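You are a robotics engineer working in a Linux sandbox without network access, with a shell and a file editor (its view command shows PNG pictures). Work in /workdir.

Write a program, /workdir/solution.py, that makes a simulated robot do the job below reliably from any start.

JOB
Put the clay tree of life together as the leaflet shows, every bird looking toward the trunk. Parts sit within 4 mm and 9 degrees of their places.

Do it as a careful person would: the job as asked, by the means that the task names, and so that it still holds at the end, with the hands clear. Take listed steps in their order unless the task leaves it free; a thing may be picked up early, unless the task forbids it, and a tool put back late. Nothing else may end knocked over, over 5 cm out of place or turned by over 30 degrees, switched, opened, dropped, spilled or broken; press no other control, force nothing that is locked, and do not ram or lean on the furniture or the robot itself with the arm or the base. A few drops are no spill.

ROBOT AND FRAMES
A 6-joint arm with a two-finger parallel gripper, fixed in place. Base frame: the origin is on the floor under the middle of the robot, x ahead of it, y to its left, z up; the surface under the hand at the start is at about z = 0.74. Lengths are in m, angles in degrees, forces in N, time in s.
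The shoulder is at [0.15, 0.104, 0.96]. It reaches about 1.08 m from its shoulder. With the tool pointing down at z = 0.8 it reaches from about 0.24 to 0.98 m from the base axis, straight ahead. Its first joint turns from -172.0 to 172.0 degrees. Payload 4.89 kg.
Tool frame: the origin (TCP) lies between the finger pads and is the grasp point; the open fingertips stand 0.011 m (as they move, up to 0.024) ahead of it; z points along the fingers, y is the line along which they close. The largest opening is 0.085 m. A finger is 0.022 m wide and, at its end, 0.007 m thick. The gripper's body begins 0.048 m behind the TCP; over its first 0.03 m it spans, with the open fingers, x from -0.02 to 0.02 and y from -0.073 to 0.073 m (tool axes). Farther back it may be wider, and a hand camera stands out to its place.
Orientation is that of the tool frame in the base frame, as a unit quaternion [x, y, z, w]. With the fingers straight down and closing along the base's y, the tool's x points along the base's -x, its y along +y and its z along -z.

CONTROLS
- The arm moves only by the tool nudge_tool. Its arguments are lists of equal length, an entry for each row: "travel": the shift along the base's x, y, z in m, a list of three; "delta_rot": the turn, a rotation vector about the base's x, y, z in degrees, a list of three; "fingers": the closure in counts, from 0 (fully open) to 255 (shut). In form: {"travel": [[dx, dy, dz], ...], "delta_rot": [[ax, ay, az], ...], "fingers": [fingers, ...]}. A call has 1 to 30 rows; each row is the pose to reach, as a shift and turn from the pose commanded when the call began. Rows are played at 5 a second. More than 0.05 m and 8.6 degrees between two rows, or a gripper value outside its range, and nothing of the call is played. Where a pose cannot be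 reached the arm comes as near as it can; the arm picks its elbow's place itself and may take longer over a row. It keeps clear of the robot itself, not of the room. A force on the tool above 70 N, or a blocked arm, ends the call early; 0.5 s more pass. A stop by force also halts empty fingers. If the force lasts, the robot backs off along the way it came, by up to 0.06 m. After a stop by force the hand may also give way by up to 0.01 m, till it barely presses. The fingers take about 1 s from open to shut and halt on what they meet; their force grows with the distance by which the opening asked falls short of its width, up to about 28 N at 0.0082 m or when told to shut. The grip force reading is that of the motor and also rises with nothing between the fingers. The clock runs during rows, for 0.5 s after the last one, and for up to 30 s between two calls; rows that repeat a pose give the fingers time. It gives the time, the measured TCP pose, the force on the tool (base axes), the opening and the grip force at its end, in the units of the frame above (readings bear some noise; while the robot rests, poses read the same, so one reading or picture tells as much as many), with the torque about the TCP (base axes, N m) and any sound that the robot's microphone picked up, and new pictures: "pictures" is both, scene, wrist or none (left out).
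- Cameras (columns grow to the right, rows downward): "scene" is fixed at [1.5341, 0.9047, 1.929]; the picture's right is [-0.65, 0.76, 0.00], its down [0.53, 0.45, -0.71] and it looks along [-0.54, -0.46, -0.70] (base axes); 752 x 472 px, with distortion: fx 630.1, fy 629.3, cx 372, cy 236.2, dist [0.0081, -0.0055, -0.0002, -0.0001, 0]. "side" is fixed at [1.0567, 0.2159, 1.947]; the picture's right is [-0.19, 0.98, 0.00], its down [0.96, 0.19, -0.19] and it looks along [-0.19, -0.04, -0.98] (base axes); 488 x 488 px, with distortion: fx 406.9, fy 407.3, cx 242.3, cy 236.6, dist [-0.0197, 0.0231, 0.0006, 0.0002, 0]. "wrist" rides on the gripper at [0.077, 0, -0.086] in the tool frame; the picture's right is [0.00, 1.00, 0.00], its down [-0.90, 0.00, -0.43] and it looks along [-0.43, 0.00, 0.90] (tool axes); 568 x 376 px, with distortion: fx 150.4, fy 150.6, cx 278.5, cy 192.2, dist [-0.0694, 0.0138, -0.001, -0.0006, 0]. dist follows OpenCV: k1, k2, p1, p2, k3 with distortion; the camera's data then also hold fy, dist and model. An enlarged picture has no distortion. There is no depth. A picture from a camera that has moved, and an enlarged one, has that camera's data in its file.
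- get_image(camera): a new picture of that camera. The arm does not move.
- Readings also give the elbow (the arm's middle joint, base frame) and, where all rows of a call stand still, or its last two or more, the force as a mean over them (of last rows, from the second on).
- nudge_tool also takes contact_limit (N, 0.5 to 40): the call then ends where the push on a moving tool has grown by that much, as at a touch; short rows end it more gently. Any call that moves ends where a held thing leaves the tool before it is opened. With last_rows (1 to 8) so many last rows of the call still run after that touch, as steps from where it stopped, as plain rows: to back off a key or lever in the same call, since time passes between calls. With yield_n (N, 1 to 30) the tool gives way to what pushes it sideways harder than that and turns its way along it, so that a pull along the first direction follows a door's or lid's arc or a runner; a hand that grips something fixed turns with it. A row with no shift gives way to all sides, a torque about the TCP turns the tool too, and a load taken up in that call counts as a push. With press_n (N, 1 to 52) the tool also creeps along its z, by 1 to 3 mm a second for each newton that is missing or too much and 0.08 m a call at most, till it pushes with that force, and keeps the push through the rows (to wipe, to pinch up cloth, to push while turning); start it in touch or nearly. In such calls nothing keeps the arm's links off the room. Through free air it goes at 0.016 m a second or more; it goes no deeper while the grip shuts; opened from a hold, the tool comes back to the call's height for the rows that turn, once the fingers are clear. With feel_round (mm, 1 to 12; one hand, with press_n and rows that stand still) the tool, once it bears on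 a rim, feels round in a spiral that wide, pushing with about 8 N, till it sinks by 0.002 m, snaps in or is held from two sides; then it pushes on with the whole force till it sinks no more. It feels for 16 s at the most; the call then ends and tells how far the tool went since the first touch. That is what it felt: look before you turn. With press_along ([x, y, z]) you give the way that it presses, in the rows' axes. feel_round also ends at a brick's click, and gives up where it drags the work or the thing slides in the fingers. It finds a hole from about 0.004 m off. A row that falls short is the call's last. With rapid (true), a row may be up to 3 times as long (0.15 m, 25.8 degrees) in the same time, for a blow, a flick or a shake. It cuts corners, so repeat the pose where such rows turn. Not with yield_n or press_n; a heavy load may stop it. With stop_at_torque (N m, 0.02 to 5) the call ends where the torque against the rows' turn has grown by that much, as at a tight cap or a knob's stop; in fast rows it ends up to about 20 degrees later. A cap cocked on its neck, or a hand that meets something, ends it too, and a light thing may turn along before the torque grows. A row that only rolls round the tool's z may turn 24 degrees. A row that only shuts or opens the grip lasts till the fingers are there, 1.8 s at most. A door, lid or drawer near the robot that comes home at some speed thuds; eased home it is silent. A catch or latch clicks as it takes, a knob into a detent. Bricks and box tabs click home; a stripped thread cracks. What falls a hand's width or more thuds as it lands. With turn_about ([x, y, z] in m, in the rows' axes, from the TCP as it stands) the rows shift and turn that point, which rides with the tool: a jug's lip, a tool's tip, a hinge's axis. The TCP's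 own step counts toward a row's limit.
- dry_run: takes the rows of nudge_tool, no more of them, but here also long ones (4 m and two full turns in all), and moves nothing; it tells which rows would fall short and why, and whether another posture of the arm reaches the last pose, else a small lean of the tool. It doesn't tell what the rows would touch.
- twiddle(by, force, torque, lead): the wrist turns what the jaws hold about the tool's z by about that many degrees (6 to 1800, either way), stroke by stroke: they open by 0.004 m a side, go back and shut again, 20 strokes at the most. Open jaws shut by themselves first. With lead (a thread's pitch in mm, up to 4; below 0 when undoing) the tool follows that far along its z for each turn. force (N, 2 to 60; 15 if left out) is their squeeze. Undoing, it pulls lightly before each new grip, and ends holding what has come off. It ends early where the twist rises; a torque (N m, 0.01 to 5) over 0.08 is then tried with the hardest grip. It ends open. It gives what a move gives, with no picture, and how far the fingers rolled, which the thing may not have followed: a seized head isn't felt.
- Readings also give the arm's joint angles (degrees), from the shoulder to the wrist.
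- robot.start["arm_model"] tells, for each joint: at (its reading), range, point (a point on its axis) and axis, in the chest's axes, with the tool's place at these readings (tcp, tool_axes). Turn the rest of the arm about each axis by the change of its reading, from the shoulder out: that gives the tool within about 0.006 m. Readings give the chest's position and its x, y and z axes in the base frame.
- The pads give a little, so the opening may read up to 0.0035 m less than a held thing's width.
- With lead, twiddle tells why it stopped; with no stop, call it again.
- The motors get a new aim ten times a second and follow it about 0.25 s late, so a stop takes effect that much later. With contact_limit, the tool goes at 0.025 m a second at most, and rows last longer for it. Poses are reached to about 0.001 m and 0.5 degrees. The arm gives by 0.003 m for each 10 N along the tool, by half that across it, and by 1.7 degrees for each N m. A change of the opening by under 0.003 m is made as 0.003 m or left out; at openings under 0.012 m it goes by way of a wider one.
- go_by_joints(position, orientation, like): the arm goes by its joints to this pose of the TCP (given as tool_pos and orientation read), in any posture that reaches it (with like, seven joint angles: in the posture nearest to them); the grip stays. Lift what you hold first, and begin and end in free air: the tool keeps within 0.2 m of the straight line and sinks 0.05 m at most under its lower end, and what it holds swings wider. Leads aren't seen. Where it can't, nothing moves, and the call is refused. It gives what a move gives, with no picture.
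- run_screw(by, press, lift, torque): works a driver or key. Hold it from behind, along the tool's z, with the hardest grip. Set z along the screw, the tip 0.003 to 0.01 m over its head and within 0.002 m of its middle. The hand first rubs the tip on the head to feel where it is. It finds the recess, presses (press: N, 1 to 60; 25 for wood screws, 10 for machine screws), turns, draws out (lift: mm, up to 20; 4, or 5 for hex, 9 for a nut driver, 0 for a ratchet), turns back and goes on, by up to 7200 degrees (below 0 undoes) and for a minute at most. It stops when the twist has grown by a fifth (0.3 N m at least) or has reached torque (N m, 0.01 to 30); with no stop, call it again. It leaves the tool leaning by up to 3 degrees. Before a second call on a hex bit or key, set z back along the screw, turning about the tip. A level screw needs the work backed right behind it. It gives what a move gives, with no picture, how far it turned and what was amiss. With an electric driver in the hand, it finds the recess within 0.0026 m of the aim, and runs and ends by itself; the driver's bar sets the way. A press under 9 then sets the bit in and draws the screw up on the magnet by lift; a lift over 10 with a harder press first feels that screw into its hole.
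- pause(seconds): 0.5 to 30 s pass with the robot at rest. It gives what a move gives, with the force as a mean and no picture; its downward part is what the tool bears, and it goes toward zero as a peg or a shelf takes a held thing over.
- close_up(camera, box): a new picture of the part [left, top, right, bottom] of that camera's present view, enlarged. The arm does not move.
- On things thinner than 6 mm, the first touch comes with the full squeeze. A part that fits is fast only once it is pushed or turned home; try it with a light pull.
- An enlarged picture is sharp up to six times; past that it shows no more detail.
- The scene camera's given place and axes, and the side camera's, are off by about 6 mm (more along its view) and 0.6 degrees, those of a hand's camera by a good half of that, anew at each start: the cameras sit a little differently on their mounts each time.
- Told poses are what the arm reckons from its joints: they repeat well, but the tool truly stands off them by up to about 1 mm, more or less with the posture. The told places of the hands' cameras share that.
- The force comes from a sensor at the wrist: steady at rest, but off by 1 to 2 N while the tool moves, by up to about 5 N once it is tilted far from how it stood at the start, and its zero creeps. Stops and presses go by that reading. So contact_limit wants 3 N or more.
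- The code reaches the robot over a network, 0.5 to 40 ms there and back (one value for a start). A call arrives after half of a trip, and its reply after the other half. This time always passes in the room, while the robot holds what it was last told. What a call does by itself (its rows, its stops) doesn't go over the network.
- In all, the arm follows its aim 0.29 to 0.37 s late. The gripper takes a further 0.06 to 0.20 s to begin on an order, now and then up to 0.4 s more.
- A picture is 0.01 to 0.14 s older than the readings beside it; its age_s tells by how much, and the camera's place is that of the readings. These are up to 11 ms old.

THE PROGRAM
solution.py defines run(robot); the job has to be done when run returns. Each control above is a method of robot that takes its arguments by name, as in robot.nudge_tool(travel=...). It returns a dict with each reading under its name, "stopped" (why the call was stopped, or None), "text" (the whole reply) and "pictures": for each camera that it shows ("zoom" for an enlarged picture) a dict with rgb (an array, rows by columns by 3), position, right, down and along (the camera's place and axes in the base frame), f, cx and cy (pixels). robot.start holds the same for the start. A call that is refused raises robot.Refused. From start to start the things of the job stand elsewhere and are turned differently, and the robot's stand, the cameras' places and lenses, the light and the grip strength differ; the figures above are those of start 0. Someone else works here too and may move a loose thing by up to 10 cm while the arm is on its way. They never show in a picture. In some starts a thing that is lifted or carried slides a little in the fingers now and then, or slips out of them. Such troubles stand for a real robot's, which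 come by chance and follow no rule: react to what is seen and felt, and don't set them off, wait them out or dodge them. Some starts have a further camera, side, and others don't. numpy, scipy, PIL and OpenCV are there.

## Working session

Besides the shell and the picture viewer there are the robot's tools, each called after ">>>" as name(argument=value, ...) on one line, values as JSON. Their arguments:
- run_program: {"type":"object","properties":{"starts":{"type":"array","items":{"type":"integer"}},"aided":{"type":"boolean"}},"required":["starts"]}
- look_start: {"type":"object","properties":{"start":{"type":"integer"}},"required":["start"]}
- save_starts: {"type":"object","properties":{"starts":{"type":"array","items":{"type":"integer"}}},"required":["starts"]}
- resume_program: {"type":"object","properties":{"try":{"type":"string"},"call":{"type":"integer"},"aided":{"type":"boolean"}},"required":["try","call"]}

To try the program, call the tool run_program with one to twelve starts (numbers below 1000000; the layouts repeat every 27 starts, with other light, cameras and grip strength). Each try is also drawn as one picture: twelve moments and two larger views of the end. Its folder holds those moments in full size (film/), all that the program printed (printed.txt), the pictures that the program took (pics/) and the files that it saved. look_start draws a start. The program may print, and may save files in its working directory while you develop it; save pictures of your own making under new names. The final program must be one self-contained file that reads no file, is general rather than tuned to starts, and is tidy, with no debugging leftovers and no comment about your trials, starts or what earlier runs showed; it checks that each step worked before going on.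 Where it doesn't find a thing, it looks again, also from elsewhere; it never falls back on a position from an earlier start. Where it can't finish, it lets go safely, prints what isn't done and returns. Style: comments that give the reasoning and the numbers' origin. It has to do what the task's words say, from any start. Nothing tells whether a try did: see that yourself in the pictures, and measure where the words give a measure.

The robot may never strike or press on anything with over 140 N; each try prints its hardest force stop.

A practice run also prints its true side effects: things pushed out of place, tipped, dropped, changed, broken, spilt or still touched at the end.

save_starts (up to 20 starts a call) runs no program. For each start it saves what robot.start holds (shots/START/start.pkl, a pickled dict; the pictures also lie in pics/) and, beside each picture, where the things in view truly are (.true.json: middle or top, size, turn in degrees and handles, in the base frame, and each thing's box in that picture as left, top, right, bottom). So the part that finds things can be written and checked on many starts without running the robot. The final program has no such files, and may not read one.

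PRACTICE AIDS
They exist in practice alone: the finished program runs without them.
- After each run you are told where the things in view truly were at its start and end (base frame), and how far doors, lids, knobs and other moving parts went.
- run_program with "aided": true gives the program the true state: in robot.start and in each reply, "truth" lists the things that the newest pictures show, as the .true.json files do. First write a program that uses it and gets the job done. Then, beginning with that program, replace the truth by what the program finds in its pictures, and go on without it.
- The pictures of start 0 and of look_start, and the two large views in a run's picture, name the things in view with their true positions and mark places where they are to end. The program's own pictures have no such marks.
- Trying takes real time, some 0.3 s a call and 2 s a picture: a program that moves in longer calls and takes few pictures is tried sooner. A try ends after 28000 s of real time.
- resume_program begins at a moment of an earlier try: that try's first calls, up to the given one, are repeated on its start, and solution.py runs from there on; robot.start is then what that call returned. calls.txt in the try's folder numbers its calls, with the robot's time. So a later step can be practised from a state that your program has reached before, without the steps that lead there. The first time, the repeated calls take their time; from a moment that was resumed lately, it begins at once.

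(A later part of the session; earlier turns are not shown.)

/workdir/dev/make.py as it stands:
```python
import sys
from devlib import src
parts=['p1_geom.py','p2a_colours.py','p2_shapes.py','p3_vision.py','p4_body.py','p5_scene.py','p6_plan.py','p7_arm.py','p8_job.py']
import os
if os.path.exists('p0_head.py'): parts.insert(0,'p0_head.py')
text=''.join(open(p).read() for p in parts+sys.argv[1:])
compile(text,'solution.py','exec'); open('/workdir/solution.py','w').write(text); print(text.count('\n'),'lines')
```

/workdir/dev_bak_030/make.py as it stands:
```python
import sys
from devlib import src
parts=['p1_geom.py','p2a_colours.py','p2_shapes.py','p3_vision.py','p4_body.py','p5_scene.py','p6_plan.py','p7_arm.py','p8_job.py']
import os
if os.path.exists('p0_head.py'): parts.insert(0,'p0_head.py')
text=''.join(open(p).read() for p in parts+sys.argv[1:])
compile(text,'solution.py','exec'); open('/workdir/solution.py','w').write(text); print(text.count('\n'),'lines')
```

```bash
cd /workdir/dev; cat p8_job.py
```

```text
# ---------------------------------------------------------------------------
# The job
# ---------------------------------------------------------------------------

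class GiveUp(Exception):
    """Nothing more can be tried."""


def cube(point, half):
    return point + CORNERS * half


class Job:
    TABLE = 0.74  # as told; the foot later gives the board's true level
    # Where (mm; toward the trunk, and across) to aim at a joint, try by try. A bough that is
    # pressed tips outward, which mends an aim too far out but not one too far in.
    AIMS = [(-0.2, 0), (-0.2, 0), (-1, 0), (0.6, 0), (-0.2, 0.9), (-0.2, -0.9), (-1.8, 0), (1.4, 0)]

    def __init__(self, robot):
        self.robot, self.arm = robot, Arm(robot)
        self.scene = Scene(pose((2, 0, self.TABLE + BOARD_THICKNESS)))
        self.root = Slot('foot', None, 0, 0, 0)
        self.steps = leaflet_steps(self.root)
        self.move, self.grip = None, None  # the move under way, and its thing's pose in the tool frame
        self.stocktaking = {slot for slot in self.steps if 'trunk' in slot.kind.name}  # due before these slots
        self.strangers = 0  # how often something unknown was seen beside the part for this slot

    # ----- Getting about -----

    @property
    def load(self):
        return self.scene.held and (self.scene.held.shape, self.grip)

    def room(self):
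        return Room(self.scene, self.arm.shoulder)

    def planner(self, thing, scene=None):
        return Planner(scene or self.scene, self.arm.shoulder, thing)

    def travel(self, goal, opening=None):
        """Goes to a pose through free air. False if there is no way."""
        arm = self.arm
        routes = self.room().routes(arm.aim, goal, max(arm.width, opening or 0), self.load)
        path = next(filter(arm.can_follow, itertools.islice(routes, 12)), None)
        if path:
            if opening:
                arm.prepare_fingers(opening)
            arm.follow(path, 0.03 if self.load else 0.045)
        return bool(path)

    def go_aloft(self, pan):
        """Goes high above the table, in a direction from the shoulder. False if there is no way."""
        return self.travel(shifted(turn(Z, pan) @ pose((0.55, 0, 0.25), DOWN), self.arm.shoulder))

    def go(self, goal, opening=None):
        """Goes to a pose. One behind the tree may be open only from high up on one side."""
        pan = heading(goal[:3, 3] - self.arm.shoulder)
        if not (self.travel(goal, opening)
                or any(self.go_aloft(pan + aside) and self.travel(goal, opening) for aside in (25, -25))):
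            raise Mishap('there is no free way for the hand')

    def look_from(self, point, distance, azimuth, zenith, points):
        """A list with one view of the points, taken from about that direction; empty if there is no such place."""
        arm = self.arm
        opening = arm.width if self.load else WIDTHS[-1] * MM
        places = self.room().viewpoints(point, distance, azimuth, zenith, arm.mount[:3, 3], opening)
        for tool in itertools.islice(places, 6):
            if self.travel(tool, None if self.load else opening):
                return [arm.look(points, self.load)]
        return []

    # ----- Finding things -----

    def overview(self, round_):
        """Views of the whole board and the table round it; each round looks from other sides.
        From 0.43 m the wide lens takes in the board's depth, with about 1.2 mm to an enlarged pixel."""
        board = self.scene.board
        plans = ([(x, 0, 90, 15) for x in (-0.36, -0.12, 0.12, 0.36)],
                 [(x, 0, 90 - 70 * np.sign(x), 25) for x in (-0.48, -0.27, -0.09, 0.09, 0.27, 0.48)],
                 [(x, -0.05, 90 + 90 * np.sign(x), 38) for x in (-0.5, -0.3, -0.05, 0.05, 0.3, 0.5)])
        plan = plans[round_][::1 if apply(inverse(board), self.arm.tool[:3, 3])[0] < 0 else -1]
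        views = [view for x, y, azimuth, zenith in plan for view in
                 self.look_from(apply(board, (x, y, 0)), 0.43, heading(board[:3, 0]) + azimuth, zenith,
                                apply(board, (x, y, 0) + CORNERS * (0.19, 0.23, 0)))]
        if not views:
            raise Mishap('there is no free way for the hand')
        return views

    def locate_board(self):
        """From a fixed camera or, failing that, with the hand's camera from high above."""
        level, arm, views = self.scene.level, self.arm, []
        merit, board = highest(find_board([View(picture)], level, arm.shoulder)
                               for name, picture in self.robot.start['pictures'].items() if name != 'wrist')
        for pan in (0, 40, -40):
            if merit < 0.9 and self.go_aloft(pan):
                views.append(View(self.robot.get_image(camera='wrist')['pictures']['wrist']))
                merit, board = highest([(merit, board), find_board(views, level, arm.shoulder)])
        if merit < 0.5:
            raise GiveUp('the board was not found')
        return board

    def fit_board(self, views):
        scene = self.scene
        info = trust((30, 30, 0.01), (0.01, 0.01, 3))
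        scene.board = fit(BOARD, scene.board, views, scene.screens(), (25, 12, 6, 3), info=info).place
        scene.leaflet = find_leaflet(views, scene.board).place

    def views_round_foot(self):
        foot, ahead = self.scene.foot, heading(self.scene.board[:3, 1])
        sides = ((-140, 28), (-70, 8), (0, 25), (70, 8), (140, 25))
        sides = sides[::1 if Posture(self.arm.tool, self.arm.shoulder).angles[5] > 0 else -1]
        return [view for turned, zenith in sides for view in
                self.look_from(foot.centre, 0.24, ahead + turned, zenith, cube(foot.centre, (0.065, 0.065, 0.03)))]

    def calibrate_on_foot(self, overview):
        """Measures the foot and the camera's mount together. False unless all close views agree.
        Only the overview, where the foot is off the middle, tells its spin from the camera's roll."""
        arm, foot, views = self.arm, self.scene.foot, self.views_round_foot()
        place, correction = calibrate(foot.shape, foot.place, views, arm.correction)
        agreements = [fit(foot.shape, place, [view], (), (1,), info=trust(0.01, 0.01)).agreement for view in views]
        if len(views) < 3 or min(agreements) < 0.6:
            return False
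        place, arm.correction = calibrate(foot.shape, place, views + overview, correction)
        foot.place = tenon_direction(upright(place), views)
        foot.slot, self.root.thing = self.root, foot
        return True

    def first_survey(self):
        """Finds the board, the leaflet and the foot, sets the camera right on the foot, and finds the parts."""
        arm, scene = self.arm, self.scene
        arm.follow([shifted(arm.aim, Z * max(self.TABLE + 0.38 - arm.aim[2, 3], 0))])  # above the leaflet
        scene.board = self.locate_board()
        for round_ in (0, 0, 1, 2):
            views = self.overview(round_)
            arm.grey[:] = board_grey(views, scene.board)
            self.fit_board(views)
            scene.things = []
            # The camera is not yet set right, so the foot's edges match only in part.
            merit, place = scene.find_one(self.root.kind, scene.clues(views))
            if merit > 0.2:
                scene.things = [Thing(self.root.kind, place)]
                if self.calibrate_on_foot(views):
                    break
        else:
            raise GiveUp('the foot was not found')
        scene.board[2, 3] = scene.foot.place[2, 3]
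        self.fit_board(views)
        self.survey(views)

    def survey(self, views):
        """Finds the loose parts in an overview, and looks from other sides for any that are missing."""
        scene = self.scene
        scene.things = [t for t in scene.things if t.slot or not scene.has_vanished(t, views)]
        scene.search(views, scene.missing())
        for round_ in (1, 2):
            if scene.missing():
                scene.search(self.overview(round_), scene.missing())
        if scene.missing():  # what was taken for a chance match gets another hearing next time
            scene.phantoms = []

    def inspect(self, thing):
        """Settles what a doubtful thing is and how it lies, from two sides."""
        scene, half = self.scene, thing.shape.radius + 25 * MM
        toward = heading(self.arm.shoulder - thing.centre)
        distance = max(0.22, 2.2 * thing.shape.radius)
        views = [view for turned in (-50, 50) for view in
                 self.look_from(thing.centre, distance, toward + turned, 32, cube(thing.centre, (half, half, 0.02)))]
        scene.things.remove(thing)
        merit, place = scene.find_one(thing.kind, scene.clues(views), thing.centre)
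        if merit < scene.least_merit:
            scene.phantoms.append(thing)
            raise Mishap(f'what looked like the {thing.kind.name} is not')
        thing.place, thing.views, thing.doubtful = place, views, False
        scene.things.append(thing)

    def look_at(self, thing):
        half = min(thing.shape.radius, 0.1) + 12 * MM
        return self.arm.look(cube(thing.centre, (half, half, thing.shape.centre[2])))

    def confirm(self, thing):
        """Measures a loose thing from where the hand waits over it."""
        scene, kind, view = self.scene, thing.kind, self.look_at(thing)
        others, standing = scene.later([thing]), thing.stands
        clues = others.clues([view])
        spins = np.arange(0, kind.symmetry or 1, 180 if 'bough' in kind.name else 45) if standing else [0]
        merit, place = highest(others.judge(kind, thing.place @ turn(Z, spin), clues, others.shapes(),
                                            (5, 3, 2, 1), standing) for spin in spins)
        if merit < scene.least_merit:
            scene.things.remove(thing)
            raise Mishap(f'the {kind.name} is no longer where it was')
        if not standing:
            place = scene.settle(kind, place, [view] + thing.views, others.shapes(), (2, 1), False).place
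        thing.place = place
        self.mind_strangers(view, thing.centre)

    def mind_strangers(self, view, point):
        """Asks for a new survey, though not time and again, if something unknown is near a point."""
        if self.strangers < 1 and self.scene.has_stranger(view, point):
            self.strangers += 1
            raise Mishap('something has come into the way')

    # ----- Taking and setting down -----

    def take(self, move):
        """Picks the thing up. False if it turned out to stand so that the move needs a new plan."""
        arm, scene, thing, grasp = self.arm, self.scene, move.thing, move.grasp
        planned = thing.place
        self.go(shifted(planned @ grasp.tool, move.way), grasp.opening)
        self.confirm(thing)
        distance, turned = apart(planned, thing.place)
        # Within about the fingers' spare room, the plan can simply move along with the thing.
        if distance > 5 * MM or turned > 15 or self.planner(thing).access(grasp)[1] is None:
            return False
        above = shifted(thing.place @ grasp.tool, move.way)
        arm.follow([above], 0.01)
        try:
            grip = self.close_on(move)
        except Mishap:
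            arm.move_fingers(grasp.opening)
            arm.follow([above], 0.015)
            raise
        finally:
            scene.things.remove(thing)
        scene.held, self.move, self.grip, thing.views = thing, move, grip, []
        if grasp.manner != TUG:
            arm.follow([shifted(arm.aim, move.way)], 0.012)
        return True

    def close_on(self, move):
        """Brings the fingers round the thing and shuts them; returns its pose in the tool frame.
        A last look just before the fingers get there shows whether it has been moved meanwhile."""
        arm, thing, grasp = self.arm, move.thing, move.grasp
        tool = thing.place @ grasp.tool
        for goal in (shifted(tool, unit(move.way) * min(grasp.overlap + 10 * MM, 0.08)), tool):
            if arm.feel(goal, 4 * MM, 4) and apart(arm.tool, goal)[0] > 2 * MM:
                raise Mishap(f'the hand met something on its way to the {thing.kind.name}')
            if goal is not tool:
                found = fit(thing.shape, thing.place, [self.look_at(thing)], self.scene.shapes(thing), (2, 1),
                            info=trust(1, 1))
                if found.count > 60 and found.agreement < PRESENT:
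                    raise Mishap(f'the {thing.kind.name} is no longer where it was')
        grip = inverse(arm.tool) @ thing.place
        arm.move_fingers(0)
        if not grasp.holds_at(arm.width):
            raise Mishap(f'the fingers missed the {thing.kind.name}')
        return grip

    def look_at_load(self, points):
        """Measures how the thing sits in the fingers, in a view that takes in these points too;
        returns the view and the share of matching edges. One view hardly tells a shift toward the
        camera from a slide down the fingers, so the height is let go only where the rest won't fit."""
        arm, shape = self.arm, self.scene.held.shape
        near = shape.points[abs(shape.points[:, 0]) < 0.055][::7]
        view = arm.look(np.vstack([apply(arm.tool @ self.grip, 1.15 * (near - shape.centre) + shape.centre), points]))
        expected = view.hand @ self.grip
        frame = turn(Z, heading(view.hand[:3, 1]) - 90)  # upright, with y along the closing
        firm, slid, free = (fit(shape, expected, [view], (), spans, info=trust(shift, tilt, frame))
                            for spans, shift, tilt in (((2, 1), (1, 1, 0.03), (0.7, 0.7, 3)),
                                                       ((8, 5, 3, 2, 1), (0.1, 1, 5), (0.7, 0.7, 3)),
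                                                       ((8, 5, 3, 2, 1), (3, 2, 4), (3, 10, 12))))
        strayed = abs((firm.place - expected)[:3, 3] @ frame[:3, 0]) > 0.9 * MM
        # The more a fit was free to change, the more it has to gain; and not just by hiding edges.
        _, found = highest((found.agreement - handicap, found)
                           for found, handicap in ((firm, 0.06 * strayed), (slid, 0.04), (free, 0.08))
                           if found.matches >= 0.95 * firm.matches)
        if found.agreement > PRESENT:
            self.grip = inverse(view.hand) @ found.place
        view.screens.append((shape, view.hand @ self.grip))
        return view, found.agreement

    def let_go(self, rise):
        arm, scene, thing = self.arm, self.scene, self.scene.held
        thing.place = arm.tool @ self.grip
        arm.move_fingers(self.move.grasp.opening)
        scene.things.append(thing)
        scene.held = None
        arm.follow([shifted(arm.aim, Z * rise)], 0.012)

    def set_down(self, move):
        """Puts the thing in the fingers on the board."""
        arm, scene, thing = self.arm, self.scene, self.scene.held
        self.go(shifted(move.goal @ inverse(self.grip), Z * LIFT))
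        spot = apply(move.goal, thing.shape.centre)
        self.mind_strangers(self.look_at_load(cube(spot, (0.03, 0.03, 0)))[0], spot)
< truncated lines 287-350 >
...place = others.find_one(foot.kind, others.clues(views))
        if merit < 0.4:
            raise Mishap('the foot was not found again')
        self.relocate(self.root, place)
        views = self.views_of_tree() if tree[1:] else self.views_round_foot()
        self.refit(self.root, views)

        def match(place):
            change = place @ inverse(foot.place)
            return sum(fit(t.shape, change @ t.place, views, (), (3, 2), info=trust(1, 1)).agreement for t in tree[1:])

        spun = [foot.place @ turn(Z, spin) for spin in range(0, 360, 30)]
        self.relocate(self.root, max(spun, key=match) if tree[1:] else tenon_direction(foot.place, views))

    def audit(self):
        """Checks the tree from two sides. Slots whose parts are gone are emptied, and a part that
        left the fingers may have dropped into its slot. Returns the slots whose parts sit badly."""
        scene, views, due = self.scene, self.views_of_tree(), self.due()
        if due and due.parent.thing and due.kind in scene.missing():
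            self.register(due, Thing(due.kind, due.seat()))
            scene.things.append(due.thing)
        filled, askew = [slot for slot in self.steps if slot.thing], []
        for slot in filled:
            thing = slot.thing
            self.refit(slot, views)
            if any(other.parent is slot for other in filled):
                continue  # the parts that it carries vouch for it
            found = fit(thing.shape, thing.place, views, scene.shapes(thing), (4, 2, 1), info=trust(1, 1))
            if found.agreement > 0.5 and slot.admits(found.place):
                continue
            if slot is due or scene.has_vanished(thing, views):
                scene.things.remove(thing)
                slot.thing = None
            elif found.count > 100:
                askew.append(slot)
        return askew

    # ----- Building -----

    def due(self):
        return next((slot for slot in self.steps if slot.thing is None), None)

    def register(self, slot, thing):
        slot.thing, thing.slot = thing, slot

    def mount(self, move, slot):
        """Puts the thing in the fingers into its slot."""
        arm, thing, grasp = self.arm, self.scene.held, move.grasp
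        way_round = turn(Z, heading((inverse(slot.seat()) @ move.goal)[:3, 0]))
        height = hover_height(thing.kind, grasp)
        for aim in self.AIMS:
            tool = slot.seat() @ way_round @ inverse(self.grip)
            # A pitched hand waits back along its fingers, or the part would hide its seat.
            if not (grasp.pitch > 0 and self.travel(shifted(tool, tool[:3, 2] * height / tool[2, 2]))):
                self.go(shifted(tool, Z * height))
            view, agreement = self.look_at_load(cube(slot.seat()[:3, 3], (0.022, 0.022, 0.012)))
            if agreement < PRESENT:
                raise Mishap(f'the {thing.kind.name} is not in the fingers as it should be')
            if self.refit(slot.parent, [view]) < PRESENT:
                raise Mishap(f'the {slot.parent.kind.name} is no longer where it was')
            tool = slot.seat() @ way_round @ inverse(self.grip)
            inward = unit((self.scene.foot.place - slot.seat())[:3, 3] * (1, 1, 0)) if slot.lever else X
            tool = shifted(tool, (aim[0] * inward + aim[1] * np.cross(Z, inward)) * MM)
            if self.room().along(tool, grasp.opening, Z * height) < 0.5 * MM:
                raise Mishap(f'the {thing.kind.name} has slid too far in the fingers')
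            arm.follow([shifted(tool, Z * height)], 0.015)
            if self.insert(tool, slot):
                break
            arm.follow([shifted(tool, Z * height)], 0.012)
        else:
            raise Mishap(f'the {thing.kind.name} would not go in')
        self.straighten(slot, self.grip)
        self.register(slot, thing)
        if not thing.kind.symmetry:  # a round part takes its seat's axes, to pass them on
            self.grip = self.grip @ inverse(way_round)
        self.let_go(height)
        if self.refit(slot, [self.look_at(thing)]) < PRESENT or not slot.admits(thing.place):
            raise Mishap(f'the {thing.kind.name} does not sit right')

    def insert(self, tool, slot):
        """Lowers the part onto its joint; True if it went all the way. The push lets the bevels
        guide it, and stays at a third of what tips the foot (12 N at the long bough's end)."""
        arm = self.arm
        arm.home_in(shifted(tool, Z * (slot.depth + 2 * MM)))
        arm.feel(shifted(tool, -Z * MM), 0.8 * MM, np.interp(slot.lever, (0.05, 0.135), (8, 4)))
        gap = arm.tool[2, 3] - tool[2, 3]
        if gap > 4 * MM or not self.move.grasp.holds_at(arm.width):  # a miss stops it 12 mm up or more
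            return False
        if slot.parent is self.root:  # the bare foot is a loose thing too, and may have been moved just now
            foot = self.scene.foot
            view = arm.look(cube(foot.centre, (0.065, 0.065, 0.03)), self.load)
            return fit(foot.shape, foot.place, [view], (), (2, 1), info=trust(1, 1)).agreement > PRESENT
        return slot.lever < 0.06 or self.is_on(slot, gap)

    def is_on(self, slot, gap):
        """Far out, a part that misses its joint just tips the tree in the play of its joints,
        and the hand feels nothing. So a view has to tell whether the part below has given way."""
        scene, below, seat = self.scene, slot.parent.thing, slot.seat()[:3, 3]
        view = self.arm.look(cube(seat + Z * 0.015, (0.06, 0.06, 0.02)), self.load)
        pivot = scene.foot.place[:3, 3] + Z * 0.6 * (seat[2] - scene.level)
        fits = []
        for drop in (-gap, slot.depth - gap):
            tipped = about(pivot, unit(np.cross(Z, seat - pivot)), np.degrees(drop / slot.lever))
            others = [(t.shape, tipped @ t.place) for t in scene.things if t.slot and t is not below]
            fits.append(fit(below.shape, tipped @ below.place, [view], others, (2, 1),
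                            info=trust((1, 1, 0.03), (0.03, 0.03, 2))))
        return fits[0].count < 25 or fits[0].agreement > fits[1].agreement + 0.15

    def swung_by(self, place):
        """How far (m, degrees) a pose far out on a bough is off the line of the foot's tenon."""
        x, y, _ = apply(inverse(self.scene.foot.place), place[:3, 3])
        return abs(y), np.degrees(np.arctan(y / x))

    def straighten(self, slot, grip):
        """Swings a bough that has turned in the play of its joints back in line with the foot,
        by a part far out on it that the hand holds. One degree is 2.4 mm at the cups, and
        the job allows 4; under 1.6 mm the arm's own error would undo the gain."""
        if slot.lever > 0.06:
            distance, twist = self.swung_by(self.arm.tool @ grip)
            back = about(self.scene.foot.place[:3, 3], Z, -twist)
            if distance > 1.6 * MM and not self.arm.feel(back @ self.arm.aim, 0.8 * MM, 3):
                self.relocate(slot.bough, back @ slot.bough.thing.place)

    def true_up(self):
        """Takes hold of a part again to straighten its bough, the lower one first. False if all are straight."""
        arm = self.arm
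        carriers = [slot.parent for slot in self.steps if slot.thing]
        outer = [slot for slot in self.steps if slot.thing and slot.lever > 0.06 and slot not in carriers]
        for slot in sorted(outer, key=lambda slot: -slot.lever):
            thing = slot.thing
            if self.swung_by(slot.seat())[0] < 2.4 * MM or thing.shifts > 5:
                continue
            thing.shifts += 3
            move = self.planner(thing).best([g for g in grasps(thing.kind) if g.for_tree], lambda _: [(0, thing.place)])
            if move:
                self.go(shifted(thing.place @ move.grasp.tool, move.way), move.grasp.opening)
                if self.refit(slot, [self.look_at(thing)]) < PRESENT:
                    raise Mishap(f'the {thing.kind.name} is no longer where it was')
                try:
                    self.straighten(slot, self.close_on(move))
                finally:
                    arm.move_fingers(move.grasp.opening)
                    arm.follow([shifted(arm.aim, move.way)], 0.012)
                return True
        return False

    def shift(self, things, plans=Planner.SURE_PLANS):
        """Moves one of these things to a better place, by the first plan that suits; False if none does."""
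        for plan in plans:
            moves = [plan(self.planner(thing)) for thing in things if thing.shifts < 4]
            if any(moves):
                move = min(filter(None, moves), key=lambda move: move.cost + move.thing.shifts)
                if self.take(move):
                    move.thing.shifts += 1
                    (self.slide if move.grasp.manner == TUG else self.set_down)(move)
                return True
        return False

    def loosen(self, things):
        """Shifts one of these things by any means, or else what is in its way; False if nothing can be done."""
        return (self.shift(things)
                or any(self.shift(others) for thing in things for others in self.planner(thing).hindrances())
                or self.shift(things, [Planner.snatched_away]))

    def make_room(self):
        """Moves away a loose part that the tree would keep the arm from by the time of its turn;
        False if there is none."""
        scene = self.scene
        for thing in scene.loose():
            last = max(i for i, slot in enumerate(self.steps) if slot.kind is thing.kind)
            tree = [Thing(slot.kind, slot.seat()) for slot in self.steps[:last + 1] if slot.thing is None]
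            rest = [other for other in scene.loose() if other is not thing]
            if thing.shifts < 2:
                # The move has to be worth its risk: a poor grasp then, and a clearly better one now.
                then = self.planner(thing, scene.later(rest, tree)).grasp_cost(6)
                if then > 1.5 and then > self.planner(thing, scene.later(rest)).grasp_cost(5) + 0.8:
                    if self.shift([thing]) if then < 6 else self.loosen([thing]):
                        return True
        return False

    def advance(self, slot):
        """Does the next thing that brings a part into this slot."""
        scene = self.scene
        for thing in scene.loose():
            if thing.doubtful:
                return self.inspect(thing)
        if slot in self.stocktaking:
            if self.make_room():
                return
            if slot.kind.name == 'tall trunk':
                self.audit()  # the last chance to mend the lower tier
            if not self.true_up():
                self.stocktaking.remove(slot)
            return
        things = scene.loose(slot.kind)
        if not things:
            raise Mishap(f'the {slot.kind.name} was not found')
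        moves = [self.planner(thing).onto_tree(slot) for thing in things]
        if any(moves):
            move = min(filter(None, moves), key=lambda move: move.cost)
            if self.take(move):
                self.mount(move, slot)
                self.strangers = 0
                print(f'Placed the {slot.kind.name}.')
        elif not self.loosen(things):
            raise GiveUp(f'the {slot.kind.name} cannot be taken')

    def empty_hand(self):
        """Sets down what the fingers still hold."""
        arm, scene = self.arm, self.scene
        if scene.held:
            scene.held.place = arm.tool @ self.grip
            move = self.planner(scene.held).out_of_hand(self.move)
            if move is None:
                raise GiveUp(f'there is no room to set the {scene.held.kind.name} down')
            self.set_down(move)

    def recover(self):
        """Takes stock after a mishap: the fingers, the foot, the tree and the table."""
        arm, scene = self.arm, self.scene
        if arm.has_leant:
            arm.follow([shifted(arm.aim, Z * 0.03)], 0.012)
            scene.caution, arm.has_leant = scene.caution + 5 * MM, False
        if scene.held:
            arm.move_fingers(0)
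            if not self.move.grasp.holds_at(arm.width):
                scene.held = None
        views = self.overview(0)
        foot = fit(scene.foot.shape, scene.foot.place, views, scene.shapes(scene.foot),
                   info=trust((1, 1, 0.03), (0.03, 0.03, 2)))
        distance, turned = apart(foot.place, scene.foot.place)
        if foot.agreement < 0.55 or distance > 1.5 * MM or turned > 1.5:
            self.follow_tree(views)
        if self.steps[0].thing or self.steps[0].kind in scene.missing():
            self.audit()
        self.survey(views)
        self.stocktaking.add(self.due())
        self.empty_hand()

    def build(self):
        """Works through the slots, and returns those whose parts sit badly in the end. The limits
        leave room for moving every part several times, and for six mishaps at any one slot."""
        mishaps = dict.fromkeys(self.steps + [None], 0)
        troubled = False
        for _ in range(120):
            slot = self.due()
            self.scene.least_merit = 0.7 - 0.04 * mishaps[slot]  # the light may be poor for this part
            try:
                if self.root.thing is None:
                    self.first_survey()
                elif troubled:
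                    self.recover()
                elif slot:
                    self.advance(slot)
                else:
                    askew = self.audit()
                    if not self.due() and not self.true_up():
                        return askew
                troubled = False
            except Mishap as mishap:
                mishaps[slot] += 1
                if mishaps[slot] > 6:
                    raise GiveUp(mishap)
                print(f'Looking again: {mishap}.')
                troubled = True
        raise GiveUp('it took too many tries')

    def withdraw(self):
        """Leaves the hand empty, and high above everything."""
        arm, scene = self.arm, self.scene
        for _ in range(2):
            with contextlib.suppress(GiveUp, Mishap):
                self.empty_hand()
        if scene.held:  # it is lowered until it bears on something, so that it does not fall
            arm.feel(shifted(arm.aim, Z * (scene.level - arm.aim[2, 3])), 2 * MM, 3)
            self.let_go(LIFT)
        self.travel(shifted(arm.aim, Z * max(scene.level + 0.4 - arm.aim[2, 3], 0)))


def run(robot):
    job = Job(robot)
    try:
        askew = ', '.join(slot.kind.name for slot in job.build())
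        print(f'All parts are on, but these may not sit right: {askew}.' if askew else 'The tree is complete.')
    except (GiveUp, Mishap) as reason:
        left = ', '.join(slot.kind.name for slot in job.steps if slot.thing is None)
        print(f'Stopped because {reason}. Not placed: {left}.')
    try:
        job.withdraw()
    except (GiveUp, Mishap) as reason:
        print(f'The hand could not withdraw: {reason}.')
```

```bash
kill -- -$(cat /tmp/bash_jobs.1000/11d261210ddb/pid) 2>/dev/null; sleep 1; pkill -f t_syn.py; cd /workdir/dev; python make.py hooks.py; python -c "import ast;ast.parse(open('/workdir/solution.py').read())"; wc -l /workdir/solution.py
```

```text
2429 lines
2429 /workdir/solution.py
```

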